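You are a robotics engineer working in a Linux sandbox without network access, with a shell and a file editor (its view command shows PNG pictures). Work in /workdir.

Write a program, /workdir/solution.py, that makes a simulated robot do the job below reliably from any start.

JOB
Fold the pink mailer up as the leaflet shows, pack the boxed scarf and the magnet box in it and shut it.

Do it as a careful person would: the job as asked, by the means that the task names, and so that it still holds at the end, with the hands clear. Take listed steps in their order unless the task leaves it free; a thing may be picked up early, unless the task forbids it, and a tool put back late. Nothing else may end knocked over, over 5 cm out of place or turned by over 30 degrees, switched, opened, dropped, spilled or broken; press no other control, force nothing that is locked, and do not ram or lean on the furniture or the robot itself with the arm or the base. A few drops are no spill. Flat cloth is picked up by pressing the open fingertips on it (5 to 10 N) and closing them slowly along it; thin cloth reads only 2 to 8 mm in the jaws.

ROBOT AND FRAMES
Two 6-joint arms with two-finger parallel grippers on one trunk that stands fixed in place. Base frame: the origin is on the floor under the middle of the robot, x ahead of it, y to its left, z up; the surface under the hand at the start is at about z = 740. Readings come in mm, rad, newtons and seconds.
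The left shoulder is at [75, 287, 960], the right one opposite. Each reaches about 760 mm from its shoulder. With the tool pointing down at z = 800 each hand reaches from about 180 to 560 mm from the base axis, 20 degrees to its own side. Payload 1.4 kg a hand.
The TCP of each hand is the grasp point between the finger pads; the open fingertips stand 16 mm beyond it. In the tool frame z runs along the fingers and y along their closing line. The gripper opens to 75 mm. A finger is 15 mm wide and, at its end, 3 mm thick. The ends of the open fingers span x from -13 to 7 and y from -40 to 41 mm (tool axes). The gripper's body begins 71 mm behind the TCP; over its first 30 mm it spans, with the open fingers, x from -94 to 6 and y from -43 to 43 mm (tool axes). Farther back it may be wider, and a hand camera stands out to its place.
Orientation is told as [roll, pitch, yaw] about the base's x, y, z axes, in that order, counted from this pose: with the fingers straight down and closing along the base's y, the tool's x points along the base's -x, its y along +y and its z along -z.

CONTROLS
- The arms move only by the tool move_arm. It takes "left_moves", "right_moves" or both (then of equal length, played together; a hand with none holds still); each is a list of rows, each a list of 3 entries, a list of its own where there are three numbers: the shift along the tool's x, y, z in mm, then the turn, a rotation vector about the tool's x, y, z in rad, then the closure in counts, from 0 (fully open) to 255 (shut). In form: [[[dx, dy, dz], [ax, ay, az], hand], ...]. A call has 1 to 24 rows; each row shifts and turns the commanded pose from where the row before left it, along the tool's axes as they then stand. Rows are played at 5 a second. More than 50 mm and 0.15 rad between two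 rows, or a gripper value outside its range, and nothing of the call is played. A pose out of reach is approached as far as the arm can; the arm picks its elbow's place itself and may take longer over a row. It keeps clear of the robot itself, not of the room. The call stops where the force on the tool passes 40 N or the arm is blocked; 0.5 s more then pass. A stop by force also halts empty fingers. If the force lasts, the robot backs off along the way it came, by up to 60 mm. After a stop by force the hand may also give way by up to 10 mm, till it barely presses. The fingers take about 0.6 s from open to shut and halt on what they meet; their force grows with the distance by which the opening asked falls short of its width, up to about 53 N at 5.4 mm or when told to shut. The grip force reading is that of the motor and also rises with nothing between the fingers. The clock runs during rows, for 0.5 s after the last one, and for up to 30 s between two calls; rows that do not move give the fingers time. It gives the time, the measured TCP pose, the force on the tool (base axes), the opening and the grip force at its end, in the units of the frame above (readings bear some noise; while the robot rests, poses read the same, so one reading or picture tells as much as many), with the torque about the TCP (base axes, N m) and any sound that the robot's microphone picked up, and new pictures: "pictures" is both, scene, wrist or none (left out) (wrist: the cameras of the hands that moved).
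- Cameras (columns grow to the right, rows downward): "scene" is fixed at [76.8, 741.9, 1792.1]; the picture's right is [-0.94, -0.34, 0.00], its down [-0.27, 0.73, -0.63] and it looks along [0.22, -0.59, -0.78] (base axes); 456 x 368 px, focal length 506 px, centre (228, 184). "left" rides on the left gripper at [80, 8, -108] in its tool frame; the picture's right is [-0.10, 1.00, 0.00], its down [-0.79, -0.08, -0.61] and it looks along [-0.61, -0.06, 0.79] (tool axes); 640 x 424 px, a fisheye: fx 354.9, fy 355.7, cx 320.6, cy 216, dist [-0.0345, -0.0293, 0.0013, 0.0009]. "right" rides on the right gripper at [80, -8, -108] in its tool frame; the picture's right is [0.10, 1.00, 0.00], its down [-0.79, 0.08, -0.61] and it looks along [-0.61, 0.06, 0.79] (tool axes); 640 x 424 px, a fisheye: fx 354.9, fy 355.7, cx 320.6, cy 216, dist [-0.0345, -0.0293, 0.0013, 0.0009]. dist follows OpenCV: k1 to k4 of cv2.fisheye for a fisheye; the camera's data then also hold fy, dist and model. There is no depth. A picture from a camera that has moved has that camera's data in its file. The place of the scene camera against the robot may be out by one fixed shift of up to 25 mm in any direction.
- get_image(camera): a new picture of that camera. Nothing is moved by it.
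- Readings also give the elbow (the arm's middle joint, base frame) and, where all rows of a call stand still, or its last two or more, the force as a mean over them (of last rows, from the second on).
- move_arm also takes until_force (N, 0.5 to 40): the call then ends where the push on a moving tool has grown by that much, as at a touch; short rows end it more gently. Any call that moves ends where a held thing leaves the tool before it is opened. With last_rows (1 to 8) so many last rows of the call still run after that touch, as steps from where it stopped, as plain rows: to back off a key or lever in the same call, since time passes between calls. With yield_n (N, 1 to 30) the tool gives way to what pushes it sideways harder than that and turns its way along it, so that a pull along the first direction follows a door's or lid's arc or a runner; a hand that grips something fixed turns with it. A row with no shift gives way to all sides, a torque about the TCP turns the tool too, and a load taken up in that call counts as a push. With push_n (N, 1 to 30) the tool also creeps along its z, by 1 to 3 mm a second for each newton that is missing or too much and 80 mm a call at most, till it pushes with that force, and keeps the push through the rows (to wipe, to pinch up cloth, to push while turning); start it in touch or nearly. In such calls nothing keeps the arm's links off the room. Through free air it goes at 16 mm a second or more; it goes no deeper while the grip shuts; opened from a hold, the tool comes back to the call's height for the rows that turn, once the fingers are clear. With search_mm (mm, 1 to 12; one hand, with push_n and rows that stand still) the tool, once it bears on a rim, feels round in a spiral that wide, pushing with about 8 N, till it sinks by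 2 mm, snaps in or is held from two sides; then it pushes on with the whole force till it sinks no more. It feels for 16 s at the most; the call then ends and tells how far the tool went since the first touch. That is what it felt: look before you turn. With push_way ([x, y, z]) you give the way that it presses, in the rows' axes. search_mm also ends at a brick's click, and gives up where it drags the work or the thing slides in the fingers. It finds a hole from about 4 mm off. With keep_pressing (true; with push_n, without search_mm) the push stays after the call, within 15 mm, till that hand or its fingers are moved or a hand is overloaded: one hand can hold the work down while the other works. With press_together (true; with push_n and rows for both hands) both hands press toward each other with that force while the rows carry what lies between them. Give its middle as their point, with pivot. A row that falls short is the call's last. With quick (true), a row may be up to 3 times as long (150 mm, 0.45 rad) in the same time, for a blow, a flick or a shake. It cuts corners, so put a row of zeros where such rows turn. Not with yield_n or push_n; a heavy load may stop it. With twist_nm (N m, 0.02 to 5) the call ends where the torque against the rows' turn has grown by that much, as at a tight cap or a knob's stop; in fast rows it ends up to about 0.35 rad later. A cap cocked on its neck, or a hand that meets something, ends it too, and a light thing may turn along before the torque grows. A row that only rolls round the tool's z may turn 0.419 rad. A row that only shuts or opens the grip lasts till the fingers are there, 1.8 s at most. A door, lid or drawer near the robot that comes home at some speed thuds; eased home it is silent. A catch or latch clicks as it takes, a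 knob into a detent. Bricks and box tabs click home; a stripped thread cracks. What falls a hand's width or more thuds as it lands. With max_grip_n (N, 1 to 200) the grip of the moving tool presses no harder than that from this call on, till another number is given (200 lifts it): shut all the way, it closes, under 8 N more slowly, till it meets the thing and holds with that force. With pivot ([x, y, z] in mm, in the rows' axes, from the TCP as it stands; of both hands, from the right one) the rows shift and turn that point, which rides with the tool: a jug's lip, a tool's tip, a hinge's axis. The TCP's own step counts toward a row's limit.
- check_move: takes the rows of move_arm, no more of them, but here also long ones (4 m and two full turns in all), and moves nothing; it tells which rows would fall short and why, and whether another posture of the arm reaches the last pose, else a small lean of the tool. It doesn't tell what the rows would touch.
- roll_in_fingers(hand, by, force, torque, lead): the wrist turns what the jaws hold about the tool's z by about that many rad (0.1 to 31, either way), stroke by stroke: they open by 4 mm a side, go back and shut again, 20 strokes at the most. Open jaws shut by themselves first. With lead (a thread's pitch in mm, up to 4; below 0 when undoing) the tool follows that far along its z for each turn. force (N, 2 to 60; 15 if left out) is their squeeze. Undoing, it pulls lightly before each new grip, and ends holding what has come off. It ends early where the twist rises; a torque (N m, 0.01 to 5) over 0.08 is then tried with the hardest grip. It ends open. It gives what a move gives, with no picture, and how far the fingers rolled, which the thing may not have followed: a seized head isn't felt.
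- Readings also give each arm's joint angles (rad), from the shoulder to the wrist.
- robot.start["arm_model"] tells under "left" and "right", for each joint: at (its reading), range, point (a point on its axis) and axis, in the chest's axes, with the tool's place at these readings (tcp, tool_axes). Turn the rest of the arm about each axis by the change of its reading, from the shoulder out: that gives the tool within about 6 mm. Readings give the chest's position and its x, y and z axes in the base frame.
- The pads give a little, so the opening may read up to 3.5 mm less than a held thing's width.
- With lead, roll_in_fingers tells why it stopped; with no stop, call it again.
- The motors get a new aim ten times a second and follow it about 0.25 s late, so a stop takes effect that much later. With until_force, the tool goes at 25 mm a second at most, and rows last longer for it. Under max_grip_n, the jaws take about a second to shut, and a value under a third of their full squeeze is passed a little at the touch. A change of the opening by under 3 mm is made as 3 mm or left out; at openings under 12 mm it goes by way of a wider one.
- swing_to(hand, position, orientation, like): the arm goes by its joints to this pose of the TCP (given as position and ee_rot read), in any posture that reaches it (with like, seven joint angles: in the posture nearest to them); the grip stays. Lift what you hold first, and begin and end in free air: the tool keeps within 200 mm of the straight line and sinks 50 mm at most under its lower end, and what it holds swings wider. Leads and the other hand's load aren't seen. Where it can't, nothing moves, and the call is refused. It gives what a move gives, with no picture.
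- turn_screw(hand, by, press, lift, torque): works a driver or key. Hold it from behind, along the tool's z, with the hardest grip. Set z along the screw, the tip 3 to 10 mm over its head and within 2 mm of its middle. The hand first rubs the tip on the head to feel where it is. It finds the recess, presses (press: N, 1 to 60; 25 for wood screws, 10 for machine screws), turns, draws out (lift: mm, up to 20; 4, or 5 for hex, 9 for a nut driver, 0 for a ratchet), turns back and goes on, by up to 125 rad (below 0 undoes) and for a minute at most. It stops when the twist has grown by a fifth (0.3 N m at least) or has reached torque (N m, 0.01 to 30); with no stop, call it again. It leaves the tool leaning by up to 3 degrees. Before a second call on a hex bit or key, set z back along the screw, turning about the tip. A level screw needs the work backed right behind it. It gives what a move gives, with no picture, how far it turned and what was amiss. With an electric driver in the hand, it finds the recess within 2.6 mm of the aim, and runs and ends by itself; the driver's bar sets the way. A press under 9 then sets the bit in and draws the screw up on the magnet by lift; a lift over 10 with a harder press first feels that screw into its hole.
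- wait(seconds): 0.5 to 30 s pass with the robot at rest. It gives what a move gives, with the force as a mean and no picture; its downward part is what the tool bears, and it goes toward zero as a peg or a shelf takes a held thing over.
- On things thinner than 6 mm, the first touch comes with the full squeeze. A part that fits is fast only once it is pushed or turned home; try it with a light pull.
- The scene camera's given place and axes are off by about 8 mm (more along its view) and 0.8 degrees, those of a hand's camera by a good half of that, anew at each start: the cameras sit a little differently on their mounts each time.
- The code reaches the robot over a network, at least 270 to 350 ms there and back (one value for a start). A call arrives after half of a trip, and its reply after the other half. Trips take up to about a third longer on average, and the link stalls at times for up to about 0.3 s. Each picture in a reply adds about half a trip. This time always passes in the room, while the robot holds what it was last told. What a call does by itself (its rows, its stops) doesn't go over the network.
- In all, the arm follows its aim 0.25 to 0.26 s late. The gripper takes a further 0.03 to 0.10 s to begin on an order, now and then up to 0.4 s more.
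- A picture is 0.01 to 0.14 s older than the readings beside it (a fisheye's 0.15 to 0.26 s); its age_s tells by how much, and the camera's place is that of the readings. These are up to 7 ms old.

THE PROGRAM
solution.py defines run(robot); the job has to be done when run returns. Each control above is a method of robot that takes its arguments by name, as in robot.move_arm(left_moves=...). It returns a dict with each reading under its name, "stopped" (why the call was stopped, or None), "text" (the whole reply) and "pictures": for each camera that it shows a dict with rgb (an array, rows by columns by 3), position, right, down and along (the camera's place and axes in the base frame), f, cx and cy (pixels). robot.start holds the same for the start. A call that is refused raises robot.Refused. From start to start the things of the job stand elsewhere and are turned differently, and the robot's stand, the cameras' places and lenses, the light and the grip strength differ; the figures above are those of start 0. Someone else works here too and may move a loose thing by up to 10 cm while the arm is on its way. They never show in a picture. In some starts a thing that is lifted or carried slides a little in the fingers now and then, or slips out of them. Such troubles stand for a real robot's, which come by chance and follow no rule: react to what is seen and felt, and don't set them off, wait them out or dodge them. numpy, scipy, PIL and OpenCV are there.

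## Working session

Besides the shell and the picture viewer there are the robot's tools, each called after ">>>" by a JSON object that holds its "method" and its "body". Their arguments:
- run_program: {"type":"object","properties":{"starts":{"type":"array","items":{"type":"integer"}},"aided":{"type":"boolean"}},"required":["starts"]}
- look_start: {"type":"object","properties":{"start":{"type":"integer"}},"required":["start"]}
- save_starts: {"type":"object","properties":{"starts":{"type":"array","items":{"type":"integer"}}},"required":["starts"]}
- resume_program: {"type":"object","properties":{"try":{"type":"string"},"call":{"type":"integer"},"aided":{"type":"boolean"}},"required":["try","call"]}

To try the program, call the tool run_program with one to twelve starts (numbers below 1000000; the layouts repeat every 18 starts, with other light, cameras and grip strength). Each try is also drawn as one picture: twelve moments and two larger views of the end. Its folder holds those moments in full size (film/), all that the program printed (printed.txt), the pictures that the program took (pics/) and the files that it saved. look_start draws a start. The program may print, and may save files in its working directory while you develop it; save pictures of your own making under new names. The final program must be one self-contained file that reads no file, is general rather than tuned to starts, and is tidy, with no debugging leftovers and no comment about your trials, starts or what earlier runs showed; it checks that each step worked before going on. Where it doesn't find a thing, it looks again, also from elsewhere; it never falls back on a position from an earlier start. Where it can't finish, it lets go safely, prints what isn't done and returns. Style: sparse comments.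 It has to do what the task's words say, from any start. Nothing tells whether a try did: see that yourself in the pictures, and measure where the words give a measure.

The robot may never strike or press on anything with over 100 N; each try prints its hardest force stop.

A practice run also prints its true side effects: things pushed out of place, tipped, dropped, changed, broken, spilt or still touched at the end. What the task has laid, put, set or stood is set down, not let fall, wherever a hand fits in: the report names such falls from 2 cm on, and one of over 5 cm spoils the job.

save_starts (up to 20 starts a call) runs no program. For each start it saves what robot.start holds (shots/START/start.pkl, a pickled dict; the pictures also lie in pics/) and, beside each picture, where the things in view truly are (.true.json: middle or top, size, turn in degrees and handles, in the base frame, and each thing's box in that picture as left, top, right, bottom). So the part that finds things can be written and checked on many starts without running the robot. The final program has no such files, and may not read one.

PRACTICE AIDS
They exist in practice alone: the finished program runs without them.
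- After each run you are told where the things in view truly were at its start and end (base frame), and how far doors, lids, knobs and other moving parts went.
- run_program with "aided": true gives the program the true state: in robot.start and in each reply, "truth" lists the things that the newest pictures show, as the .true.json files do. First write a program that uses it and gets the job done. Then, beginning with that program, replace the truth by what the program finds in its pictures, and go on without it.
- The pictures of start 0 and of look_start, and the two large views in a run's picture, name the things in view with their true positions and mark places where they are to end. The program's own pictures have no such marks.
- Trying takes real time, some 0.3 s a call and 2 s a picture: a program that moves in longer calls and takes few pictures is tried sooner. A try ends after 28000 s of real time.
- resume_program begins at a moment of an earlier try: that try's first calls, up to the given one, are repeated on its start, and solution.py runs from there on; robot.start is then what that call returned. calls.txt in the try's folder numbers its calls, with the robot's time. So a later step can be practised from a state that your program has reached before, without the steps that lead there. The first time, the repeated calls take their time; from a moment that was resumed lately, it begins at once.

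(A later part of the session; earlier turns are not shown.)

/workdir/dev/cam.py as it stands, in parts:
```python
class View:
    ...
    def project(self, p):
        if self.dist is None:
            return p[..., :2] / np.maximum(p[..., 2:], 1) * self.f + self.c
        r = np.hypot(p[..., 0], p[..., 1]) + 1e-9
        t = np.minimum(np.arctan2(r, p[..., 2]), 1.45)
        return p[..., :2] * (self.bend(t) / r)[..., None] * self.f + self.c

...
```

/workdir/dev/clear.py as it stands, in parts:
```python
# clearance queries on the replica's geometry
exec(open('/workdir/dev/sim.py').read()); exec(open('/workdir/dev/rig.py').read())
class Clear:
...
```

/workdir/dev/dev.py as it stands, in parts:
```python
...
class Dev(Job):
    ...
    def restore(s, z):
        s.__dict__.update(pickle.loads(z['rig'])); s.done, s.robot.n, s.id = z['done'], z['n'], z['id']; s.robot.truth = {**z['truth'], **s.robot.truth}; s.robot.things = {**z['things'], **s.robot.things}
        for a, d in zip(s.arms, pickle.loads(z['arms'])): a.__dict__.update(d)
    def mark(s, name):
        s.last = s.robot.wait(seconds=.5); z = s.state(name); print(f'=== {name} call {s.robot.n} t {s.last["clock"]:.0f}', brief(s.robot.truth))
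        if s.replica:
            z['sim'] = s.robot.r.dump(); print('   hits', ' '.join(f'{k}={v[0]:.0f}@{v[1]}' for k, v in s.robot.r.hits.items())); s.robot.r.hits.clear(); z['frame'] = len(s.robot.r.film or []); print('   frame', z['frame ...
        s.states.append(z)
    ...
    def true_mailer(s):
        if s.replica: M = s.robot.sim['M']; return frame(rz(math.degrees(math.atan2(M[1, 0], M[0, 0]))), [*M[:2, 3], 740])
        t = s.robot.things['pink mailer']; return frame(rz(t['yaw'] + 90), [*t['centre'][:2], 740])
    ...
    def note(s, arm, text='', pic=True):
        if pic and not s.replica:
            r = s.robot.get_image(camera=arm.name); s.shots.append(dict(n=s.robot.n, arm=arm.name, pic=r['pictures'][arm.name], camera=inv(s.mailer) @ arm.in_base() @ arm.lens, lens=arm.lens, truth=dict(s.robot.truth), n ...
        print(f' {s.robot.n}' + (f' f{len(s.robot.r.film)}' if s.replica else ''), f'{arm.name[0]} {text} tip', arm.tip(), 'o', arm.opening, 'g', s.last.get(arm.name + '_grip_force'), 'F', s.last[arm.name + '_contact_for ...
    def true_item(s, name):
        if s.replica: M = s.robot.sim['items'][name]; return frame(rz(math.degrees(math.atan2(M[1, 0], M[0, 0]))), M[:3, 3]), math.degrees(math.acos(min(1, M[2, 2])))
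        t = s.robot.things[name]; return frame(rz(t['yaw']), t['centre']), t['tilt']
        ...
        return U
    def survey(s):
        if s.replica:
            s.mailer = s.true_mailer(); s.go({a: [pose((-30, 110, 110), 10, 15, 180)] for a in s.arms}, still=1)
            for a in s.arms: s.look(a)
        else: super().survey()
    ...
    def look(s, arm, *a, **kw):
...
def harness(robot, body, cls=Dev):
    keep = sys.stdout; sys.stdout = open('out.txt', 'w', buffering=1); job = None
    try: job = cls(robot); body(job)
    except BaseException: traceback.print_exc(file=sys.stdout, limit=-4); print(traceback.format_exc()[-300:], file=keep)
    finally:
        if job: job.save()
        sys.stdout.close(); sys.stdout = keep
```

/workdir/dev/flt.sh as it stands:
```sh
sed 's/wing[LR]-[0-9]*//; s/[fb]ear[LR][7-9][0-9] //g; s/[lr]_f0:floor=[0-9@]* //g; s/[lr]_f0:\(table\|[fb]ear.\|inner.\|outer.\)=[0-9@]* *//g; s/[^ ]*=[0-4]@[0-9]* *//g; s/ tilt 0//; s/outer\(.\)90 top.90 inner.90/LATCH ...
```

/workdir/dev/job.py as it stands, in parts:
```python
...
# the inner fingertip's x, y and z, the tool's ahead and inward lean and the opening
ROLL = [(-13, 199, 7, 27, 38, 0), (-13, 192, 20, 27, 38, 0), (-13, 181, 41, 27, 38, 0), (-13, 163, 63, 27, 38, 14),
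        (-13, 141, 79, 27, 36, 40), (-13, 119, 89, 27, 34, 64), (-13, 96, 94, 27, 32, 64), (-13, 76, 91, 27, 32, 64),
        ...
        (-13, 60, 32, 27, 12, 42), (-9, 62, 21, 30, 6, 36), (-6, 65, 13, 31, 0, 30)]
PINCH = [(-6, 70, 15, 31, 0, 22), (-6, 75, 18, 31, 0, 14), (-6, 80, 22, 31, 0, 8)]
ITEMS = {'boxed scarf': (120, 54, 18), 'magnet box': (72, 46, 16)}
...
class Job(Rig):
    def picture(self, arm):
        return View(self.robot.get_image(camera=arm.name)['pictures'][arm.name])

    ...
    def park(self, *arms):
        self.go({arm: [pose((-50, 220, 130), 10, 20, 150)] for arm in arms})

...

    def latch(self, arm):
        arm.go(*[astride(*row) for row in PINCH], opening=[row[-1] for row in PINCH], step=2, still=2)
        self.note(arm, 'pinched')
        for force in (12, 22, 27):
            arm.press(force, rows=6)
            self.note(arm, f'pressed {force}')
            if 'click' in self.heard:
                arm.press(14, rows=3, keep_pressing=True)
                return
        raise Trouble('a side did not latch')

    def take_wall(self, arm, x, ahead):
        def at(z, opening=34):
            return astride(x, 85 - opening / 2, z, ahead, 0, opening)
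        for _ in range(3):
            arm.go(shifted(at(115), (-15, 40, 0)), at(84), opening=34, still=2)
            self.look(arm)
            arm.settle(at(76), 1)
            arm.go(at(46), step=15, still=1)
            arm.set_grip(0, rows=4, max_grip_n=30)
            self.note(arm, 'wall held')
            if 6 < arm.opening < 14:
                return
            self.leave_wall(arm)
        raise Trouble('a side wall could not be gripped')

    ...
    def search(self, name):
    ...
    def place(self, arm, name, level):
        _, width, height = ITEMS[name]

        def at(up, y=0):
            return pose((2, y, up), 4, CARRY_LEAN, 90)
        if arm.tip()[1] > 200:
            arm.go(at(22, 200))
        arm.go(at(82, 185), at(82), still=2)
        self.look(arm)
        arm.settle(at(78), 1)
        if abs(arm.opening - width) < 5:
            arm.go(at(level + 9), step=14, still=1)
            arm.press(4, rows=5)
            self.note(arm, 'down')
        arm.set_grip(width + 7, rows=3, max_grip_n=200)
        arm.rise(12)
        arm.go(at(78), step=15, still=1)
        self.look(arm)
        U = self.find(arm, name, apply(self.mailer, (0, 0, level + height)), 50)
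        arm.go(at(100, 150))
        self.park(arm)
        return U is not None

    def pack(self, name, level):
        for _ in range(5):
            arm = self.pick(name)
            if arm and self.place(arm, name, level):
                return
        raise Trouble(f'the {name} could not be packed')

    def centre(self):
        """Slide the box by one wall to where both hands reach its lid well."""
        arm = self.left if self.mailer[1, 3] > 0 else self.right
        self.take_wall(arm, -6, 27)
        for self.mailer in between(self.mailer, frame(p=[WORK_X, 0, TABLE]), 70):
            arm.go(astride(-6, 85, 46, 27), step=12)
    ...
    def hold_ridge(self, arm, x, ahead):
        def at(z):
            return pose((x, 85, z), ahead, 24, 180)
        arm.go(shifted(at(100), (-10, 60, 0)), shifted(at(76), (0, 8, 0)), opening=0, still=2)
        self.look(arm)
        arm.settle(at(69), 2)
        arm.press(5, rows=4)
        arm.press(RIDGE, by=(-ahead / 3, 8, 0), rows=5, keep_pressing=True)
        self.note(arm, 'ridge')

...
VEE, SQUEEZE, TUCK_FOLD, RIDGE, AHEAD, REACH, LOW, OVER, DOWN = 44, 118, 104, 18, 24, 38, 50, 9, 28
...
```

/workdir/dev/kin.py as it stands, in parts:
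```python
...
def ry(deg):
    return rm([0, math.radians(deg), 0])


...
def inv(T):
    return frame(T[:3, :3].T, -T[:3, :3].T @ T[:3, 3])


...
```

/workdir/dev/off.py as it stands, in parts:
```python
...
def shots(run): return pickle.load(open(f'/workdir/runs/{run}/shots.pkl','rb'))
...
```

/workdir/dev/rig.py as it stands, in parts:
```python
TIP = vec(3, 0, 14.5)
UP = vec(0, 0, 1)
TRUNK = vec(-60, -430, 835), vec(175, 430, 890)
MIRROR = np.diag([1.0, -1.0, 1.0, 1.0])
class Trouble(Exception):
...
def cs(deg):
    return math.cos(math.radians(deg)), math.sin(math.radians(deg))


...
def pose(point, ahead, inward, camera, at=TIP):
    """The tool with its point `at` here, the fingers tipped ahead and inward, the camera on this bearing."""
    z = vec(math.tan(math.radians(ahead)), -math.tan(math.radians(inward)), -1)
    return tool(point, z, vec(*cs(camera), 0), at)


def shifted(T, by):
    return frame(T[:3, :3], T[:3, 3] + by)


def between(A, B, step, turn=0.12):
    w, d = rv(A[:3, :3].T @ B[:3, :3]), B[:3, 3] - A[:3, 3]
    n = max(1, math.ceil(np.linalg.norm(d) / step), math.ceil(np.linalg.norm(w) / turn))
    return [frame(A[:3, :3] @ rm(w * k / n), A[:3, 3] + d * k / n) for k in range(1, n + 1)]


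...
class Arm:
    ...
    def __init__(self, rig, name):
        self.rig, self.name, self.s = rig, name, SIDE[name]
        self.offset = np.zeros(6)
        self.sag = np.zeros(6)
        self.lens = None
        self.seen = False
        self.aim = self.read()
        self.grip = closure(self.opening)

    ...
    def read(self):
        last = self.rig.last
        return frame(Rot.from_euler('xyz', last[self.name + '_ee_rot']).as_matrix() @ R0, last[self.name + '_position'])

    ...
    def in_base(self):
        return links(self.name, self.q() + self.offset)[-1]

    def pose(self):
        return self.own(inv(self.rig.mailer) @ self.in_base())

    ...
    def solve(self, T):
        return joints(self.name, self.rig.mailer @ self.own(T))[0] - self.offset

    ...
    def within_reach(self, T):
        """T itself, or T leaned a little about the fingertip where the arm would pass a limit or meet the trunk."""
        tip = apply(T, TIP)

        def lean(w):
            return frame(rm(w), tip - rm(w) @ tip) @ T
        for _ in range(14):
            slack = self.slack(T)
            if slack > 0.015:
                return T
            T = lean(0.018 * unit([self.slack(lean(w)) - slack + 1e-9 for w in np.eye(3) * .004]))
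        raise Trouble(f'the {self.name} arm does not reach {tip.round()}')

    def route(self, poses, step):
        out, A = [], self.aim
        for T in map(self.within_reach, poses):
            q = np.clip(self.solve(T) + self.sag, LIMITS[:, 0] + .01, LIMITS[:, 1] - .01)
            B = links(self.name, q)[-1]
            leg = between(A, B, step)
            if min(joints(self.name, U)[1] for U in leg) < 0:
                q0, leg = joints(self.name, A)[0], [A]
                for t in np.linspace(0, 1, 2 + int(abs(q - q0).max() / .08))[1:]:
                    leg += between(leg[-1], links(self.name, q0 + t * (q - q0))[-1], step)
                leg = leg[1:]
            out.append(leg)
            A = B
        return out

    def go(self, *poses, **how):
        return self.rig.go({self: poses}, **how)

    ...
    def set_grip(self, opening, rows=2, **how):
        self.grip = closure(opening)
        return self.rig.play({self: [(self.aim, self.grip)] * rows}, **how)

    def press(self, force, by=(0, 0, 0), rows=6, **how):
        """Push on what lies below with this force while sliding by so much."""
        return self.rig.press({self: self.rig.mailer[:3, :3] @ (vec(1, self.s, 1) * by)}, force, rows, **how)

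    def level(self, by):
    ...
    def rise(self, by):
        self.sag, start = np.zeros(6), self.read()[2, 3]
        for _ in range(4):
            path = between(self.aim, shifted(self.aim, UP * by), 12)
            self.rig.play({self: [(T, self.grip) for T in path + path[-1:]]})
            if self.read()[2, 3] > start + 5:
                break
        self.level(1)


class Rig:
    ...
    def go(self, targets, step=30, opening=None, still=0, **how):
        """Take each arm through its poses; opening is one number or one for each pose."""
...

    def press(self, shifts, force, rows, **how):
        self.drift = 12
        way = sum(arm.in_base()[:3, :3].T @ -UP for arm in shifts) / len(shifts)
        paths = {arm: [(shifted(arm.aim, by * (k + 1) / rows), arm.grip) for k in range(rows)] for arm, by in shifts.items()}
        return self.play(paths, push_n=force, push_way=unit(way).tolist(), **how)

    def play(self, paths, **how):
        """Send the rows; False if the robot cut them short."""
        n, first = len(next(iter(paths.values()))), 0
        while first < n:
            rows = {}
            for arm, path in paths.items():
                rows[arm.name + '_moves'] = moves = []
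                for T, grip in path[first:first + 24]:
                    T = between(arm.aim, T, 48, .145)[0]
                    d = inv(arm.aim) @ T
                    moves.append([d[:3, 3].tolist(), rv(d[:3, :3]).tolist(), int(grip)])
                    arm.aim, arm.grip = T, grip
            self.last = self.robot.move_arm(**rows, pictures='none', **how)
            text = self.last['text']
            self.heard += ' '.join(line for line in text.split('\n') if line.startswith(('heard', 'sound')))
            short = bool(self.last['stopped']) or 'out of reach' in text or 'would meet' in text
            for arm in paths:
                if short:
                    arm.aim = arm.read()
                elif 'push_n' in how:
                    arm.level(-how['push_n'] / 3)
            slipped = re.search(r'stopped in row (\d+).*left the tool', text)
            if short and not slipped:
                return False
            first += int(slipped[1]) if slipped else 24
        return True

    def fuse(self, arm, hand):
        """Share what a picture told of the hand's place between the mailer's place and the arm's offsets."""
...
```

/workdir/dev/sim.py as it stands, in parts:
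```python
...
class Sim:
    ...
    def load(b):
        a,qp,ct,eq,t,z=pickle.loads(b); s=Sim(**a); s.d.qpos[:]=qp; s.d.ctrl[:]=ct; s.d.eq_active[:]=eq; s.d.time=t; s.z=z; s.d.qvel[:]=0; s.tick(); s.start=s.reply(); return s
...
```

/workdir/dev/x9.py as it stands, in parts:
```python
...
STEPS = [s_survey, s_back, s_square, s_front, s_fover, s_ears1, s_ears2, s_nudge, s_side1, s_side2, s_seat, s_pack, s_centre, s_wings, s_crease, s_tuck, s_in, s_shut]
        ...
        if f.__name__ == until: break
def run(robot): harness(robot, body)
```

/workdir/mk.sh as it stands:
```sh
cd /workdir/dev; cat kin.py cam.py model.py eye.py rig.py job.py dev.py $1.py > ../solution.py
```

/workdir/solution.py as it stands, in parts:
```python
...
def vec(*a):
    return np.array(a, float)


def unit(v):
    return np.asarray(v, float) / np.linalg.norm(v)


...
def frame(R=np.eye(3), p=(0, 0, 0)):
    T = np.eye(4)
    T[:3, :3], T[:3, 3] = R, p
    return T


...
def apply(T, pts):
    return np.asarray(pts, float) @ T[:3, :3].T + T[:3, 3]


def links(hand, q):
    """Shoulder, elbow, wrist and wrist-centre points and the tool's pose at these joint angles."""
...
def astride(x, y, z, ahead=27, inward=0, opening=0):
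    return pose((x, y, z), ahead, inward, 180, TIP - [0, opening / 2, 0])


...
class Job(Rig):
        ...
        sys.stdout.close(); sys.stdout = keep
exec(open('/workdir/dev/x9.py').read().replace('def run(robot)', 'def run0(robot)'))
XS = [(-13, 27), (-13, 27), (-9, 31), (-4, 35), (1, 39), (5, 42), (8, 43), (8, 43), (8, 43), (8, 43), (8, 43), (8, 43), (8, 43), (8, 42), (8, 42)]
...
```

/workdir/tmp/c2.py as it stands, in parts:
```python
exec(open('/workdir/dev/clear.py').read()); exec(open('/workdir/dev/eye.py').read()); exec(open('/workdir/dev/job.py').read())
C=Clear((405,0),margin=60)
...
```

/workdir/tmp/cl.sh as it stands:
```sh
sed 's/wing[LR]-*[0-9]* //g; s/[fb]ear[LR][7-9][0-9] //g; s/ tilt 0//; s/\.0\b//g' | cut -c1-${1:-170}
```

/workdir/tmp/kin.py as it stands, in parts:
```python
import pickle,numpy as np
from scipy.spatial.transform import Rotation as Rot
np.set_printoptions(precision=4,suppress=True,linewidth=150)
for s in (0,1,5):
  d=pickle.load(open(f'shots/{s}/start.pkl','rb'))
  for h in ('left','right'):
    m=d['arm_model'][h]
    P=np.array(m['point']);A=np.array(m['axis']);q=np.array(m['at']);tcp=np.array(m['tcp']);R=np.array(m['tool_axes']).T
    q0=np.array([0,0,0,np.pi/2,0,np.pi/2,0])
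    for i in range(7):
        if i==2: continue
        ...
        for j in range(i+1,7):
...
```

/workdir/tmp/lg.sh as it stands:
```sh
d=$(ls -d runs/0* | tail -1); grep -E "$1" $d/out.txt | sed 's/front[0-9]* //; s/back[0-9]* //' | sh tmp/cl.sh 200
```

```bash
cd /workdir && for s in 0 2 7 13; do echo "--- $s"; python - $s <<'E'
import re,sys
last=None;out=[]
for l in open(f'runs/025_start{sys.argv[1]}/out.txt'):
    if l.startswith('==='): out.append('\n'+l.split()[1]+' <')
    m=re.search(r'M \[([-\d.]+), ([-\d.]+)\] (-?\d+)',l)
    if m:
        v=[float(x) for x in m.groups()]
        if last is None or max(abs(v[0]-last[0])/3,abs(v[1]-last[1])/3,abs(v[2]-last[2])/2)>=1:
            w=l.split(); out.append(f"{w[0]}{w[1]}:{w[2]}{w[3] if w[2] in('turn','swept') else ''}({v[0]:.0f},{v[1]:.0f},{v[2]:.0f})"); last=v
print(' '.join(out))
E
done
```

```text
--- 0
survey[330.:-75.](331,-80,0) 
s_survey < 20l:look(334,-79,0) 38l:grip(337,-80,-1) 40l:turn40(338,-76,-3) 45l:turn92(342,-78,-5) 51l:turn140(383,-95,7) 53l:turn162(388,-115,9) 56l:turn97(414,-91,8) 
s_back < 77l:look(375,-82,-6) 93l:look(404,-85,2) 
s_square < 124l:turn60(436,-54,20) 126l:turn96(444,-46,27) 128l:turn65(440,-42,26) 131l:look(460,-47,14) 
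s_front < 142l:turn120(442,-71,-4) 147l:turn97(426,-75,-11) 
s_fover < 169l:swept158(430,-76,-12)
--- 2
survey[373.5:-25.5](381,-30,0) 
s_survey < 36l:grip(386,-29,-1) 38l:turn40(389,-26,-2) 43l:turn92(392,-26,-3) 49l:turn140(379,-38,2) 51l:turn162(383,-54,7) 54l:turn97(412,-36,4) 
s_back < 
s_square < 89l:turn60(420,-29,8) 
s_front < 107l:turn120(426,-28,6) 112l:turn97(434,-30,7) 115l:look(437,-28,4) 
s_fover < 
s_ears1 < 160r:look(441,-29,4) 165r:swept158(447,-29,7) 
s_ears2 < 183r:nudged(452,-30,9)
--- 7
survey[:369.(381,-130,0) 
s_survey < 24l:pried(384,-130,-1) 38l:turn40(388,-128,-2) 43l:turn92(393,-129,-3) 49l:turn140(391,-143,6) 51l:turn162(397,-161,8) 54l:turn97(417,-139,6) 
s_back < 75l:look(390,-133,-5) 91l:look(404,-134,0) 
s_square < 124l:turn96(407,-131,0) 
s_front < 140l:turn120(412,-129,-2) 142l:turn157(415,-129,-3) 145l:turn97(415,-129,1) 
s_fover < 166l:swept158(424,-130,-3) 
s_ears1 < 209r:nudged(427,-132,-3) 
s_ears2 < 232r:nudged(430,-134,-2) 
s_nudge < 253r:roll(433,-134,-1) 
s_side1 < 280l:roll(441,-141,-3)
--- 13
survey[484.5:31.5](481,20,0) 22l:look(397,16,4) 
s_survey < 51r:grip(402,17,6) 53r:turn40(402,13,7) 58r:turn92(406,15,8) 64r:turn140(377,29,-5) 66r:turn162(376,48,-8) 69r:turn97(412,24,-7) 72r:look(417,33,-4) 
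s_back < 
s_square < 105r:turn60(419,30,-4) 107r:turn96(422,29,-3) 
s_front < 123r:turn120(427,27,-1) 128r:turn97(429,27,-4) 
s_fover < 159r:swept158(432,26,-3) 
s_ears1 < 200l:look(435,27,-3) 
s_ears2 < 205l:nudged(440,28,-6) 
s_nudge < 232l:roll(443,27,-7) 237l:pinched(447,34,-7)
```

```bash
cd /workdir && cat dev/off.py; python - <<'E'
import pickle,cv2,numpy as np
S=pickle.load(open('runs/025_start1/shots.pkl','rb'))
T=[cv2.resize(np.asarray(z['pic']['rgb'])[...,::-1],(480,318)) for z in S if z['n'] in (329,339,381,423)]
cv2.imwrite('tmp/a.png',np.vstack([np.hstack(T[:2]),np.hstack(T[2:4])]))
E
sed -n '/=== s_square/,/=== s_fover/p' runs/025_start0/out.txt | sh tmp/cl.sh 200
```

```text
# offline: load the program's parts without the replica
for _f in ('kin','cam','model','eye','rig','job','dev'): exec(compile(open(f'/workdir/dev/{_f}.py').read(),_f,'exec'))
def shots(run): return pickle.load(open(f'/workdir/runs/{run}/shots.pkl','rb'))
def grid(ims,cols,out='/workdir/tmp/a.png'):
    ims=list(ims)
    while len(ims)%cols and len(ims)>cols: ims.append(ims[0]*0)
    cv2.imwrite(out,np.vstack([np.hstack(ims[i:i+cols]) for i in range(0,len(ims),cols)]))
def label(im,t): im=np.ascontiguousarray(im); cv2.putText(im,str(t),(4,16),0,.55,(0,255,255),2); return im
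=== s_square call 95 t 171 bearR-16 back89 bearL-8 wingL-13
 98 r look 152/173 tip [18.6 61.  23.2] moved [1.7 7.7 1. ] bearR-16 back81 bearL-8 M [404, -85] 2
 104 l look 194/224 tip [-74.1 112.4  19.6] moved [-0.4  5.4  0.6] bearR-16 back81 bearL-8 M [404, -85] 2
 107 l down tip [-71.1 103.2   4.4] o 74.9 F [-3, 3.8, 13.6] bearR-16 back81 bearL-8 M [404, -85] 2
 108 l preloaded tip [-72.7  98.2   3.2] o 75 F [-3.3, 8.7, 6.5] bearR-16 back81 bearL-8 M [405, -84] 2
 110 l pried tip [-72.4  84.   36.1] o 75 F [1.1, 6, -0.2] fearL41 bearR-16 back81 bearL-8 M [405, -84] 2
 112 l look 218/242 tip [-73.6 116.1  43. ] moved [-0.8 -0.8 -0.3] fearL17 bearR-16 back81 bearL-8 M [405, -84] 2
 116 l look 184/224 tip [-90.4 132.2  21.8] moved [ 2.5 -0.   0.6] fearL17 bearR-16 back81 bearL-8 M [405, -84] 2
   ! 119 stopped in row 5 (left hand): the force on the tool passed its limit at 40 N (the readings are from after the stop); the commanded pose is now the measured one
 122 l grip tip [-91.9  95.2  10.4] o 2.5 F [-5.6, 1.7, 4.3] fearL42 bearR-16 back81 bearL-8 M [405, -84] 2
 124 l turn 60 tip [-68.1  93.2  42.9] o 3.1 F [-2.5, -0.6, -0.4] fearL44 outerR3 front38 bearR-14 back79 bearL-8 M [436, -54] 20 tilt 3
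 126 l turn 96 tip [-52.5  93.8  53.2] o 9.3 F [-6.4, 2.3, 4.8] fearL41 outerR2 topR3 outerL-3 front60 bearR-14 back79 bearL-8 M [444, -46] 27 tilt 5
 128 l turn 65 tip [-60.8  97.   38.7] o 2.5 F [3.2, -1.9, -1.6] fearL49 outerL-2 front50 bearR-14 back79 bearL-8 M [440, -42] 26 tilt 1
 131 l look 222/264 tip [-84.6 132.7  69.4] moved [-31.8 -13.2  -1. ] fearL25 front29 bearR-14 back79 bearL-8 M [460, -47] 14
=== s_front call 133 t 234 fearL25 front29 bearR-14 back79 bearL-8 wingL-13
 138 l look 187/216 tip [-80.  131.6  58.9] moved [-0.6 -2.   0.2] fearL24 front28 bearR-14 back79 bearL-8 M [459, -47] 14
 142 l turn 120 tip [-34.4  96.1  37.4] o 2.8 F [-7.2, 1.4, 6.4] fearL-32 outerL3 front114 bearR-14 back80 bearL-8 M [442, -71] -4 tilt 3
 144 l turn 157 tip [-16.4  87.8  28.2] o 3.9 F [-5.9, -0.4, 8.6] fearR-39 fearL-36 outerL4 front150 bearR-14 back79 bearL-8 M [442, -71] -4 tilt 4
 147 l turn 97 tip [-49.3  93.7  45.8] o 2.2 F [2.4, 3.7, 1.9] fearR-22 fearL-36 outerR2 front104 bearR-14 back79 bearL-8 M [426, -75] -11 tilt 2
 150 l look 214/332 tip [-80.8 149.3  66.9] moved [-29.   -1.6   1.4] fearR-22 fearL-13 front90 bearR-14 back79 bearL-8 M [425, -76] -10
=== s_fover call 152 t 280 fearR-22 fearL-13 front90 bearR-14 back79 bearL-8 wingL-13
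```

View /workdir/tmp/a.png

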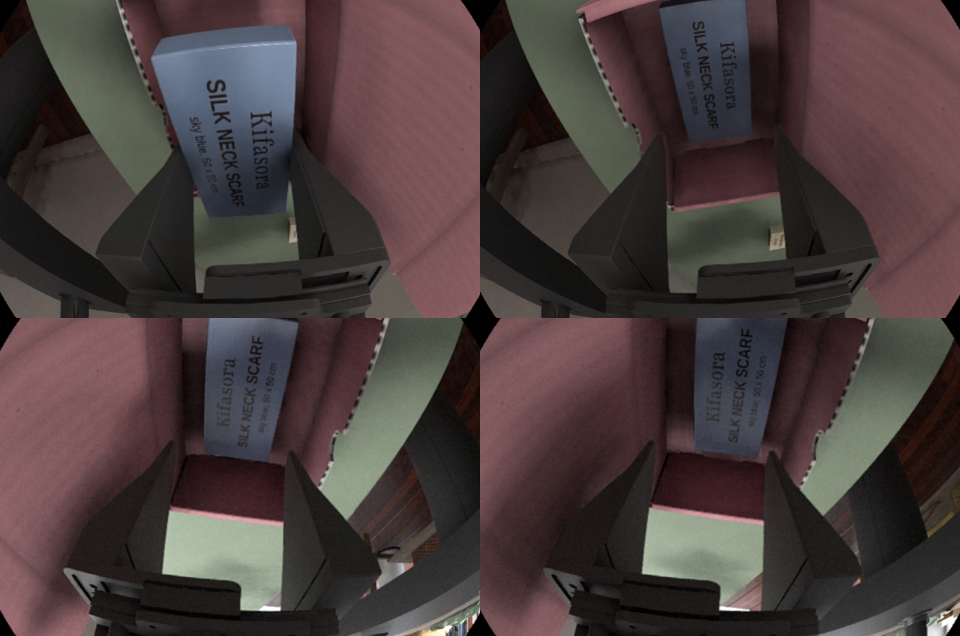

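```bash
cd /workdir && python - <<'E'
s=open('dev/rig.py').read()
s=s.replace("""TRUNK = vec""","""STIFFNESS = vec(300, 300, 300, 33, 20, 13) * 1000
TRUNK = vec""")
s=s.replace("""        self.lens = None
""","""        self.brace = np.zeros(3)
        self.holding = 0
        self.lens = None
""")
s=s.replace("""        for _ in range(14):
            slack = self.slack(T)
            if slack > 0.015:
                return T
            T = lean(0.018 * unit([self.slack(lean(w)) - slack + 1e-9 for w in np.eye(3) * .004]))
""","""        for _ in range(40):
            slack = self.slack(T)
            if slack > 0.015:
                return T
            T = lean(0.018 * unit([self.slack(lean(w)) - slack + 1e-9 for w in np.eye(3) * .004]))
""")
s=s.replace("""        out, A = [], self.aim
""","""        out, A, self.brace = [], self.aim, np.zeros(3)
""")
s=s.replace('''        """Push on what lies below with this force while sliding by so much."""
        return self.rig.press({self: self.rig.mailer[:3, :3] @ (vec(1, self.s, 1) * by)}, force, rows, **how)
''','''        """Push on what lies below with this force while sliding by so much, braced against the joints' give."""
        q = self.q()
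        J = np.array([apply(links(self.name, q + d)[-1] - links(self.name, q)[-1], TIP) for d in np.eye(6) * .001]) * 1000
        before, self.brace = self.brace, J[:, 2] / STIFFNESS @ J * [-1, -1, 0] * max(force - 5, 0)
        by = self.rig.mailer[:3, :3] @ (vec(1, self.s, 1) * by) + self.brace - before
        done = self.rig.press({self: by}, force, rows, **how)
        self.holding = force if done and 'keep_pressing' in how else 0
        return done
''')
s=s.replace("""            path = between(self.aim, shifted(self.aim, UP * by), 12)
""","""            path, self.brace = between(self.aim, shifted(self.aim, UP * by - self.brace), 12), np.zeros(3)
""")
s=s.replace("""                if short:
                    arm.aim = arm.read()
""","""                arm.holding = 0
                if short:
                    arm.aim, arm.brace = arm.read(), np.zeros(3)
""")
s=s.replace("""            if short and not slipped:
                return False
""","""            if short and not slipped:
                for arm in self.arms:
                    if arm.holding:
                        arm.press(arm.holding, keep_pressing=True)
                return False
""")
open('dev/rig.py','w').write(s)
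E
sh mk.sh x9; cat > tmp/r1.py <<'E'
import sys; sys.path.insert(0,'/workdir')
from solution import *
import pickle
class R: start=pickle.load(open('/workdir/shots/0/start.pkl','rb'))
j=Job(R)
for name,T in (('hold back',pose((-8,42,3),18,20,90)),('hold front',pose((14,52,3),5,25,76)),('floor',pose((-14,51,3),9,23,91)),('ridge',pose((-12,85,64),16,24,180)),('pinch31',astride(-6,80,15,31,0,8)),('pinch43',astride(8,80,15,43,0,8)),('lid',pose((-90,22,64),3,18,90))):
    row=[]
    for y in (-80,0,80):
        j.mailer=frame(p=[408,y,740]); q=j.left.solve(T)
        J=np.array([apply(links('left', q + d)[-1] - links('left', q)[-1], TIP) for d in np.eye(6) * .001]) * 1000
        row.append((J[:,2]/STIFFNESS@J*15).round(1))
    print(name,*row)
E
python tmp/r1.py
```

```text
hold back [ 16.5 -11.8  18.2] [ 17.4 -10.   15.4] [18.2 -7.7 13.3]
hold front [ 13.7 -13.1  17.1] [ 14.  -11.   14.1] [13.9 -8.7 11.7]
floor [ 13.2 -12.5  15.7] [ 13.7 -10.4  12.7] [13.8 -8.  10.5]
ridge [  8.9 -15.5  18.2] [  8.9 -13.4  15.3] [  8.5 -11.3  13.1]
pinch31 [15.  -8.7 15.5] [16.1 -7.2 13.5] [17.3 -5.2 12.2]
pinch43 [17.9 -9.1 20.1] [19.2 -7.9 18.3] [20.8 -6.  17.4]
lid [ 7.4 -9.8 12.9] [ 8.  -8.6 10. ] [ 8.6 -6.8  7.8]
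```

```bash
cd /workdir && python - <<'E'
s=open('dev/rig.py').read()
s=s.replace("* [-1, -1, 0] * max(force - 5, 0)","* [-.7, -.7, 0] * max(force - 5, 0)")
s=s.replace('''    def press(self, shifts, force, rows, **how):''','''    def press(self, shifts, force, rows, rock=0, **how):''')
s=s.replace('''        paths = {arm: [(shifted(arm.aim, by * (k + 1) / rows), arm.grip) for k in range(rows)] for arm, by in shifts.items()}
''','''        paths = {arm: [(shifted(arm.aim, by * t) @ frame(ry(rock * cs(360 * t)[1])), arm.grip)
                       for t in np.arange(1, rows + 1) / rows] for arm, by in shifts.items()}
''')
open('dev/rig.py','w').write(s)
s=open('dev/job.py').read()
a=s.index("    def latch"); b=s.index("    def take_wall")
s=s[:a]+'''    def latch(self, arm):
        """Pinch the double wall and work the pinch down it: the pad draws the inner wall's tabs into their slots."""
        rows = PINCH
        for grip in (16, 20, 14, 18):
            arm.go(*[astride(*row) for row in rows], opening=[row[-1] for row in rows], step=2, still=1)
            arm.set_grip(0, rows=5, max_grip_n=grip)
            self.note(arm, 'pinched', False)
            for force, rock in ((14, 0), (24, 5), (26, 6), (26, 6)):
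                arm.press(force, rows=10 if rock else 4, rock=rock)
                self.note(arm, f'pressed {force}', False)
                if 'click' in self.heard:
                    arm.press(14, rows=3, keep_pressing=True)
                    return
            arm.set_grip(15, rows=3, max_grip_n=200)
            arm.rise(10)
            rows = PINCH[-1:]
        raise Trouble('a side did not latch')

'''+s[b:]
s=s.replace("PINCH = [(-6, 70, 15, 31, 0, 22), (-6, 75, 18, 31, 0, 14), (-6, 80, 22, 31, 0, 8)]","PINCH = [(-6, 70, 15, 31, 0, 22), (-6, 74, 19, 31, 0, 17), (-6, 78, 23, 31, 0, 13)]")
s=s.replace("arm.press(RIDGE, by=(-ahead / 3, 8, 0), rows=5","arm.press(RIDGE, rows=5")
# packing check
a=s.index("        arm.go(at(78), step=15, still=1)\n        self.look(arm)\n        U = self.find"); b=s.index("    def pack(")
s=s[:a]+'''        arm.go(at(78), step=15, still=1)
        self.look(arm)
        packed = self.lies_inside(arm, name, level + height)
        arm.go(at(100, 150))
        self.park(arm)
        return packed

    def lies_inside(self, arm, name, top):
        """Whether the middle of the box shows the colour of this item's top."""
        view = self.picture(arm)
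        points = np.mgrid[-15:16:5, -24:25:6, top:top + 1].reshape(3, -1).T
        at = view.project(apply(inv(arm.in_base() @ arm.lens) @ self.mailer, points)).astype('float32')
        rgb = cv2.remap(view.rgb.astype('float32'), at[None, :, 0], at[None, :, 1], cv2.INTER_LINEAR)[0]
        bluish = rgb[:, 2] > 1.1 * rgb[:, 0]
        share = np.mean(bluish if name == 'boxed scarf' else ~bluish & (rgb[:, 1] > .84 * rgb[:, 0]))
        print('   inside', share, np.median(rgb, 0))
        return share > .55

'''+s[b:]
open('dev/job.py','w').write(s)
s=open('dev/dev.py').read()
s=s.replace("""    def survey(s):""","""    def lies_inside(s, arm, name, top):
        if s.replica: return np.linalg.norm(apply(inv(s.true_mailer()), s.true_item(name)[0][:3, 3])[:2]) < 30
        s.note(arm, 'inside ' + name); return super().lies_inside(arm, name, top)
    def survey(s):""")
s=s.replace("""        for a, d in zip(s.arms, pickle.loads(z['arms'])): a.__dict__.update(d)""","""        for a, d in zip(s.arms, pickle.loads(z['arms'])): a.__dict__.update(d)""")
open('dev/dev.py','w').write(s)
E
cat > dev/x10.py <<'E'
exec(open('/workdir/dev/x9.py').read().replace('def run(robot)', 'def run0(robot)'))
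def run(robot):
    def b(j):
        names = [f.__name__ for f in STEPS]; f = STEPS[names.index(j.done) + 1]; f(j); j.mark(f.__name__)
    harness(robot, b)
E
sh mk.sh x10; python -c "import solution"; (SHOW='===|hits|!|Trouble' python dev/var.py x9 - s_shut abcd > tmp/reg.txt 2>&1 &)
```

```text
(no output)
```

>>> {"method": "resume_program", "body": {"try": "025_start9", "call": 196, "aided": true}}

```text
start 9: the program ran to its end; ended at 499 s after 55 calls; force stops 0; side effects: mailer is still touched; mailer left inner is still touched; mailer right front ear is still touched; picture: runs/033_start9/film.png
truly, at the start (base frame, mm): pink mailer middle [381.0, 70.0, 741.0], turned -90.0 degrees; boxed scarf middle [460.0, 415.0, 749.0], turned -60.0 degrees; pink mailer inside top [385.0, 70.0, 743.0], turned -90.0 degrees; magnet box middle [408.0, -241.0, 748.0], turned -82.0 degrees; pink mailer left front ear middle [298.0, 179.0, 741.0], turned to -0.0 degrees (shut 90.0, open 0.0); pink mailer right front ear middle [298.0, -39.0, 741.0], turned to -0.0 degrees (shut 90.0, open 0.0); pink mailer left outer wall middle [381.0, 189.0, 741.0], turned to -0.0 degrees (shut 90.0, open 0.0); pink mailer left wall top middle [381.0, 223.0, 741.0], turned to 0.0 degrees (shut 90.0, open 0.0); pink mailer front wall middle [297.0, 70.0, 741.0], turned to 0.0 degrees (shut 90.0, open 0.0); pink mailer right outer wall middle [381.0, -49.0, 741.0], turned to -0.0 degrees (shut 90.0, open 0.0); pink mailer right wall top middle [381.0, -83.0, 741.0], turned to 0.0 degrees (shut 90.0, open 0.0); pink mailer left inner wall middle [381.0, 256.0, 741.0], turned to 0.0 degrees (shut 90.0, open 0.0); pink mailer right inner wall middle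 [381.0, -116.0, 741.0], turned to 0.0 degrees (shut 90.0, open 0.0); pink mailer left back ear middle [464.0, 179.0, 741.0], turned to 0.0 degrees (shut 90.0, open 0.0); pink mailer right back ear middle [464.0, -39.0, 741.0], turned to 0.0 degrees (shut 90.0, open 0.0); pink mailer back wall middle [466.0, 70.0, 741.0], turned to -0.0 degrees (shut 90.0, open 0.0)
truly, at the end (base frame, mm): pink mailer middle [442.0, 89.0, 741.0], turned -94.0 degrees; boxed scarf middle [460.0, 415.0, 749.0], turned -60.0 degrees; pink mailer inside top [446.0, 89.0, 743.0], turned -94.0 degrees; magnet box middle [408.0, -241.0, 748.0], turned -82.0 degrees; pink mailer left front ear middle [414.0, 177.0, 774.0], turned to 89.6 degrees (shut 90.0, open 0.0); pink mailer left outer wall middle [449.0, 177.0, 772.0], turned to 89.7 degrees (shut 90.0, open 0.0); pink mailer left inner wall middle [448.0, 171.0, 774.0], turned to 105.2 degrees (shut 90.0, open 0.0); pink mailer right front ear middle [400.0, 1.0, 773.0], turned to 75.4 degrees (shut 90.0, open 0.0); pink mailer left wall top middle [448.0, 174.0, 803.0], turned to 74.4 degrees (shut 90.0, open 0.0); pink mailer left back ear middle [482.0, 172.0, 773.0], turned to 89.5 degrees (shut 90.0, open 0.0); pink mailer right back ear middle [469.0, -1.0, 773.0], turned to 82.9 degrees (shut 90.0, open 0.0); pink mailer right outer wall middle [433.0, -29.0, 742.0], turned to 0.8 degrees (shut 90.0, open 0.0); pink mailer front wall middle [384.0, 94.0, 771.0], turned to 82.1 degrees (shut 90.0, open 0.0); pink mailer back wall middle [499.0, 85.0, 772.0], turned to 83.2 degrees (shut 90.0, open 0.0); pink mailer right wall top middle [430.0, -63.0, 742.0], turned to 0.1 degrees (shut 90.0, open 0.0); pink mailer left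 lid wing middle [516.0, 183.0, 855.0], turned to 1.2 degrees (shut 90.0, open 0.0)
truly, parts that move: pink mailer left front ear turns from 90 (shut) to 0 (open) degrees: -0 at the start, -0 to 89.8 on the way, 89.6 at the end; pink mailer right front ear turns from 90 (shut) to 0 (open) degrees: -0 at the start, -0 to 93.7 on the way, 75.4 at the end; pink mailer left outer wall turns from 90 (shut) to 0 (open) degrees: -0 at the start, -0 to 89.9 on the way, 89.7 at the end; pink mailer left wall top turns from 90 (shut) to 0 (open) degrees: 0 at the start, 0 to 84.5 on the way, 74.4 at the end; pink mailer front wall turns from 90 (shut) to 0 (open) degrees: 0 at the start, 0 to 90.3 on the way, 82.1 at the end; pink mailer right outer wall turns from 90 (shut) to 0 (open) degrees: -0 at the start, -0 to 0.8 on the way, 0.8 at the end; pink mailer right wall top turns from 90 (shut) to 0 (open) degrees: 0 at the start, 0 to 0.1 on the way, 0.1 at the end; pink mailer left inner wall turns from 90 (shut) to 0 (open) degrees: 0 at the start, -0.8 to 110.2 on the way, 105.2 at the end
                                             ~^^^
  File "<string>", line 15, in s_side1
  File "solution.py", line 1050, in roll_side
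    self.latch(arm)
    ~~~~~~~~~~^^^^^
  File "solution.py", line 1068, in latch
    raise Trouble('a side did not latch')
<run_path>.Trouble: a side did not latch
```

```bash
cd /workdir; sh tmp/lg.sh 'roll|pinch|grip|pressed|===|heard|!|Error|Trouble'
```

```text
 211 l roll tip [-13.1 103.4  73.8] o 64.3 g 0 F [2.1, 2.2, 0.3] outerL88 topL22 innerL5 M [431, 77] -4
 213 l roll tip [-7.4 70.4 15.2] o 30.3 g 0.9 F [-4.7, -0.2, 2] outerL89 topL84 innerL82 M [431, 77] -4
 215 l pinched tip [-4.  77.2 22.9] o 9.2 g 9.8 F [2.7, -3.8, 0.3] outerL90 topL70 innerL110 M [434, 82] -4
 216 l pressed 14 tip [-3.1 77.5 16. ] o 9.5 g 10.7 F [-4.9, -2.1, 14.3] outerL90 topL74 innerL106 M [434, 82] -4
 217 l pressed 24 tip [-0.5 76.6  5.8] o 9.9 g 12.7 F [-4.5, -2.8, 11.5] outerL90 topL75 innerL105 M [434, 82] -4
 218 l pressed 26 tip [-0.3 77.   4.8] o 9.9 g 14.4 F [-7.8, -2.7, 20.1] outerL90 topL74 innerL106 M [435, 82] -4
 219 l pressed 26 tip [ 1.2 77.   4.5] o 10.2 g 14.1 F [-9.9, -1.8, 23.5] outerL90 topL73 innerL107 M [435, 82] -4
 225 l pinched tip [-3.3 80.6 21.7] o 8.8 g 30.6 F [-2, -1.2, 0.5] outerL90 topL70 innerL110 M [436, 85] -3
 226 l pressed 14 tip [-4.  81.1 18.4] o 8.8 g 31 F [-4.9, -2.1, 19.9] outerL90 topL72 innerL109 M [436, 85] -3
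 227 l pressed 24 tip [-0.5 81.5 14.5] o 8.8 g 30.9 F [-9.2, -2, 21.7] outerL90 topL74 innerL106 M [437, 86] -4
 228 l pressed 26 tip [ 1.9 81.8  8.9] o 8.8 g 31.5 F [-11.6, -1.8, 26.4] outerL90 topL77 innerL104 M [438, 86] -4
 229 l pressed 26 tip [ 3.7 81.9  5.7] o 8.8 g 30.9 F [-10.5, -1.7, 26.2] outerL90 topL78 innerL102 M [438, 86] -4
 235 l pinched tip [-2.5 82.8 21.7] o 8.8 g 32.8 F [-0.4, -1.6, -0.5] outerL90 topL73 innerL107 M [439, 87] -4
 236 l pressed 14 tip [-3.2 83.5 18.5] o 8.8 g 33.3 F [-4.3, -2.5, 18.7] outerL90 topL74 innerL106 M [439, 87] -4
 237 l pressed 24 tip [-0.1 83.7 15.4] o 8.8 g 33.7 F [-9, -3.6, 16.6] outerL90 topL77 innerL104 M [440, 87] -4
 238 l pressed 26 tip [ 1.3 83.6 11.6] o 8.8 g 33.2 F [-8, -2.4, 17.5] outerL90 topL79 innerL102 M [440, 87] -4
 239 l pressed 26 tip [ 2.4 83.6  8.3] o 8.8 g 33.8 F [-9, -1.9, 21.8] outerL90 topL80 innerL100 M [440, 88] -4
 244 l pinched tip [-3.4 84.8 20.3] o 8.8 g 31.1 F [3.2, -3.8, -0.2] outerL90 topL74 innerL106 M [441, 89] -4
 245 l pressed 14 tip [-3.7 85.2 17. ] o 8.8 g 32 F [-5.3, -1.4, 19.6] outerL90 topL75 innerL105 M [441, 89] -4
 246 l pressed 24 tip [-1.1 85.5 13.3] o 8.8 g 32.4 F [-12.8, -1, 25.2] outerL90 topL77 innerL103 M [442, 89] -4
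 247 l pressed 26 tip [ 0.3 85.3 11.4] o 8.8 g 32.2 F [-8.1, -1.5, 16.5] outerL90 topL79 innerL102 M [442, 89] -4
 248 l pressed 26 tip [ 1.1 85.3  9.3] o 8.8 g 32 F [-6.3, -2.6, 13.8] outerL90 topL79 innerL101 M [442, 89] -4
  File "solution.py", line 1050, in roll_side
    raise Trouble('a side did not latch')
<run_path>.Trouble: a side did not latch
```

```bash
cd /workdir && cat tmp/reg.txt | sh dev/flt.sh | cut -c1-200 | grep -E "Trouble|s_shut|Error|^-|case" | head -20; python - <<'E'
s=open('dev/job.py').read()
a=s.index("ROLL = ["); b=s.index("ITEMS =")
s=s[:a]+'''ROLL = [(-13, 199, 7, 27, 38, 0), (-11, 192, 20, 29, 38, 0), (-5, 181, 41, 34, 38, 0), (2, 163, 63, 40, 38, 14),
        (9, 141, 79, 45, 36, 40), (15, 119, 89, 49, 34, 64), (20, 96, 94, 51, 32, 64), (22, 76, 91, 51, 32, 64),
        (22, 62, 83, 51, 32, 64), (22, 53, 71, 51, 30, 64), (22, 50, 57, 50, 24, 62), (22, 53, 44, 49, 16, 54),
        (22, 59, 32, 48, 12, 42), (22, 62, 23, 48, 6, 36), (22, 66, 19, 48, 0, 30)]
PINCH = [(22, 71, 20, 48, 0, 22), (22, 75, 22, 48, 0, 17), (22, 79, 24, 48, 0, 13)]
'''+s[b:]
s=s.replace("for grip in (16, 20, 14, 18):","for grip in (12, 15, 12):")
s=s.replace("((14, 0), (24, 5), (26, 6), (26, 6))","((14, 0), (22, 3), (25, 4), (25, 4))")
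s=s.replace("""                self.note(arm, f'pressed {force}', False)
""","""                self.note(arm, f'pressed {force} tilt {math.degrees(math.asin(arm.pose()[0,2])):.1f}', False)
""")
open('dev/job.py','w').write(s)
E
sh mk.sh x10; python -c "import solution"
```

```text
a === s_shut call 358 t 583 front81 back91 lid41 tuck64 LATCHL wingL98 LATCHR wingR99
b === s_shut call 392 t 617 front81 back91 lid92 tuck87 LATCHL wingL98 LATCHR wingR98
c === s_shut call 357 t 574 front81 back91 lid92 tuck87 LATCHL wingL98 LATCHR wingR99
d === s_shut call 356 t 570 front81 back91 lid92 tuck87 LATCHL wingL98 LATCHR wingR98
```

>>> {"method": "resume_program", "body": {"try": "025_start9", "call": 196, "aided": true}}

```text
start 9: the program ran to its end; ended at 454 s after 33 calls; force stops 4, the hardest at 44 N; side effects: mailer left side is still touched; mailer left inner is still touched; mailer right front ear is still touched; mailer left roll is still touched; picture: runs/034_start9/film.png
truly, at the start (base frame, mm): pink mailer middle [381.0, 70.0, 741.0], turned -90.0 degrees; boxed scarf middle [460.0, 415.0, 749.0], turned -60.0 degrees; pink mailer inside top [385.0, 70.0, 743.0], turned -90.0 degrees; magnet box middle [408.0, -241.0, 748.0], turned -82.0 degrees; pink mailer left front ear middle [298.0, 179.0, 741.0], turned to -0.0 degrees (shut 90.0, open 0.0); pink mailer right front ear middle [298.0, -39.0, 741.0], turned to -0.0 degrees (shut 90.0, open 0.0); pink mailer left outer wall middle [381.0, 189.0, 741.0], turned to -0.0 degrees (shut 90.0, open 0.0); pink mailer left wall top middle [381.0, 223.0, 741.0], turned to 0.0 degrees (shut 90.0, open 0.0); pink mailer front wall middle [297.0, 70.0, 741.0], turned to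 0.0 degrees (shut 90.0, open 0.0); pink mailer right outer wall middle [381.0, -49.0, 741.0], turned to -0.0 degrees (shut 90.0, open 0.0); pink mailer right wall top middle [381.0, -83.0, 741.0], turned to 0.0 degrees (shut 90.0, open 0.0); pink mailer left inner wall middle [381.0, 256.0, 741.0], turned to 0.0 degrees (shut 90.0, open 0.0); pink mailer right inner wall middle [381.0, -116.0, 741.0], turned to 0.0 degrees (shut 90.0, open 0.0); pink mailer left back ear middle [464.0, 179.0, 741.0], turned to 0.0 degrees (shut 90.0, open 0.0); pink mailer right back ear middle [464.0, -39.0, 741.0], turned to 0.0 degrees (shut 90.0, open 0.0); pink mailer back wall middle [466.0, 70.0, 741.0], turned to -0.0 degrees (shut 90.0, open 0.0)
truly, at the end (base frame, mm): pink mailer middle [443.0, 86.0, 742.0], turned -93.0 degrees; boxed scarf middle [460.0, 415.0, 749.0], turned -60.0 degrees; pink mailer left inner wall middle [448.0, 168.0, 773.0], turned to 94.7 degrees (shut 90.0, open 0.0); pink mailer left outer wall middle [448.0, 175.0, 773.0], turned to 89.8 degrees (shut 90.0, open 0.0); pink mailer left back ear middle [479.0, 169.0, 772.0], turned to 89.5 degrees (shut 90.0, open 0.0); pink mailer left wall top middle [448.0, 171.0, 803.0], turned to 85.7 degrees (shut 90.0, open 0.0); pink mailer right front ear middle [404.0, -6.0, 772.0], turned to 67.3 degrees (shut 90.0, open 0.0); pink mailer left front ear middle [417.0, 173.0, 772.0], turned to 89.5 degrees (shut 90.0, open 0.0); pink mailer right back ear middle [470.0, -3.0, 772.0], turned to 82.9 degrees (shut 90.0, open 0.0); pink mailer right outer wall middle [436.0, -32.0, 742.0], turned to -0.0 degrees (shut 90.0, open 0.0); pink mailer front wall middle [388.0, 90.0, 772.0], turned to 87.4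 degrees (shut 90.0, open 0.0); pink mailer left lid wing middle [506.0, 182.0, 856.0], turned to 1.3 degrees (shut 90.0, open 0.0); pink mailer back wall middle [498.0, 83.0, 773.0], turned to 87.8 degrees (shut 90.0, open 0.0); pink mailer right wall top middle [434.0, -66.0, 742.0], turned to 0.1 degrees (shut 90.0, open 0.0); pink mailer lid middle [501.0, 83.0, 856.0], turned to 0.3 degrees (shut 90.0, open 0.0); pink mailer right inner wall middle [433.0, -99.0, 742.0], turned to -0.0 degrees (shut 90.0, open 0.0)
truly, parts that move: pink mailer left front ear turns from 90 (shut) to 0 (open) degrees: -0 at the start, -0 to 89.7 on the way, 89.5 at the end; pink mailer right front ear turns from 90 (shut) to 0 (open) degrees: -0 at the start, -0 to 93.7 on the way, 67.3 at the end; pink mailer left outer wall turns from 90 (shut) to 0 (open) degrees: -0 at the start, -0 to 90.2 on the way, 89.8 at the end; pink mailer left wall top turns from 90 (shut) to 0 (open) degrees: 0 at the start, 0 to 85.7 on the way, 85.7 at the end; pink mailer front wall turns from 90 (shut) to 0 (open) degrees: 0 at the start, 0 to 90.3 on the way, 87.4 at the end; pink mailer right outer wall turns from 90 (shut) to 0 (open) degrees: -0 at the start, -0 to 0.1 on the way, -0 at the end; pink mailer right wall top turns from 90 (shut) to 0 (open) degrees: 0 at the start, 0 to 0.1 on the way, 0.1 at the end; pink mailer left inner wall turns from 90 (shut) to 0 (open) degrees: 0 at the start, -0.9 to 110.8 on the way, 94.7 at the end
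```

```bash
cd /workdir; sh tmp/lg.sh 'roll|pinch|grip|pressed|===|heard|!|Error|Trouble'
```

```text
 212 l roll tip [ 23.7 105.1  75.1] o 63.9 g 0.1 F [-3.4, 3.1, 3.5] outerL76 topL48 innerL6 M [432, 77] -4
 214 l roll tip [31.3 70.9 28.3] o 29.9 g 0.9 F [-2.6, 0.4, 4.1] outerL90 topL83 innerL83 M [432, 77] -4
   ! 215 stopped in row 6 (left hand): the held thing left the tool; the commanded pose is now the measured one
 216 l pinched tip [30.6 74.9 30.4] o 10.2 g 9.1 F [2.9, -2.2, 0.1] outerL90 topL70 innerL108 M [432, 81] -2
 217 l pressed 14 tilt 53.1 tip [32.7 73.9 25.1] o 10.2 g 9.8 F [-1.3, -0.1, 9.7] outerL90 topL70 innerL109 M [433, 81] -3
   ! 218 stopped in row 5 (left hand): the force on the tool passed its limit at 42 N (the readings are from after the stop); the commanded pose is now the measured one
 218 l pressed 22 tilt 53.2 tip [36.7 74.5 22.6] o 10.5 g 9.6 F [-8.8, 3.6, 11.7] outerL90 topL70 innerL109 M [434, 81] -3
   ! 219 stopped in row 5 (left hand): the force on the tool passed its limit at 41 N (the readings are from after the stop); the commanded pose is now the measured one
 219 l pressed 25 tilt 55.5 tip [47.5 72.4 25.9] o 10.5 g 9.7 F [-5.2, 0.6, 6.4] outerL90 topL70 innerL109 M [440, 80] -4
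   ! 220 stopped in row 5 (left hand): the force on the tool passed its limit at 44 N (the readings are from after the stop); the commanded pose is now the measured one
 220 l pressed 25 tilt 57.7 tip [58.4 70.6 28.9] o 10.2 g 8.9 F [-4.7, 1.6, 5] outerL90 topL70 innerL109 M [448, 78] -5
 225 l pinched tip [19.2 82.3 28.7] o 8.8 g 20.8 F [-0.2, 1.3, -0.1] outerL90 topL69 innerL111 M [428, 90] -2
 226 l pressed 14 tilt 49.5 tip [23.4 83.3 25.9] o 8.8 g 21.1 F [-0.1, -0.7, 10.2] outerL90 topL70 innerL111 M [431, 90] -3
   ! 227 heard: click, click
 227 l pressed 22 tilt 55.1 tip [31.9 81.5 21.9] o 8.8 g 22.8 F [2.5, -2.1, 4.9] fearR67 outerL90 topL82 innerL99 M [439, 88] -3
   ! 228 stopped in row 3 (left hand): the force on the tool passed its limit at 42 N (the readings are from after the stop); the commanded pose is now the measured one
=== s_side1 call 229 t 454 fearR67 outerL90 topL86 innerL95 wingR-21
```

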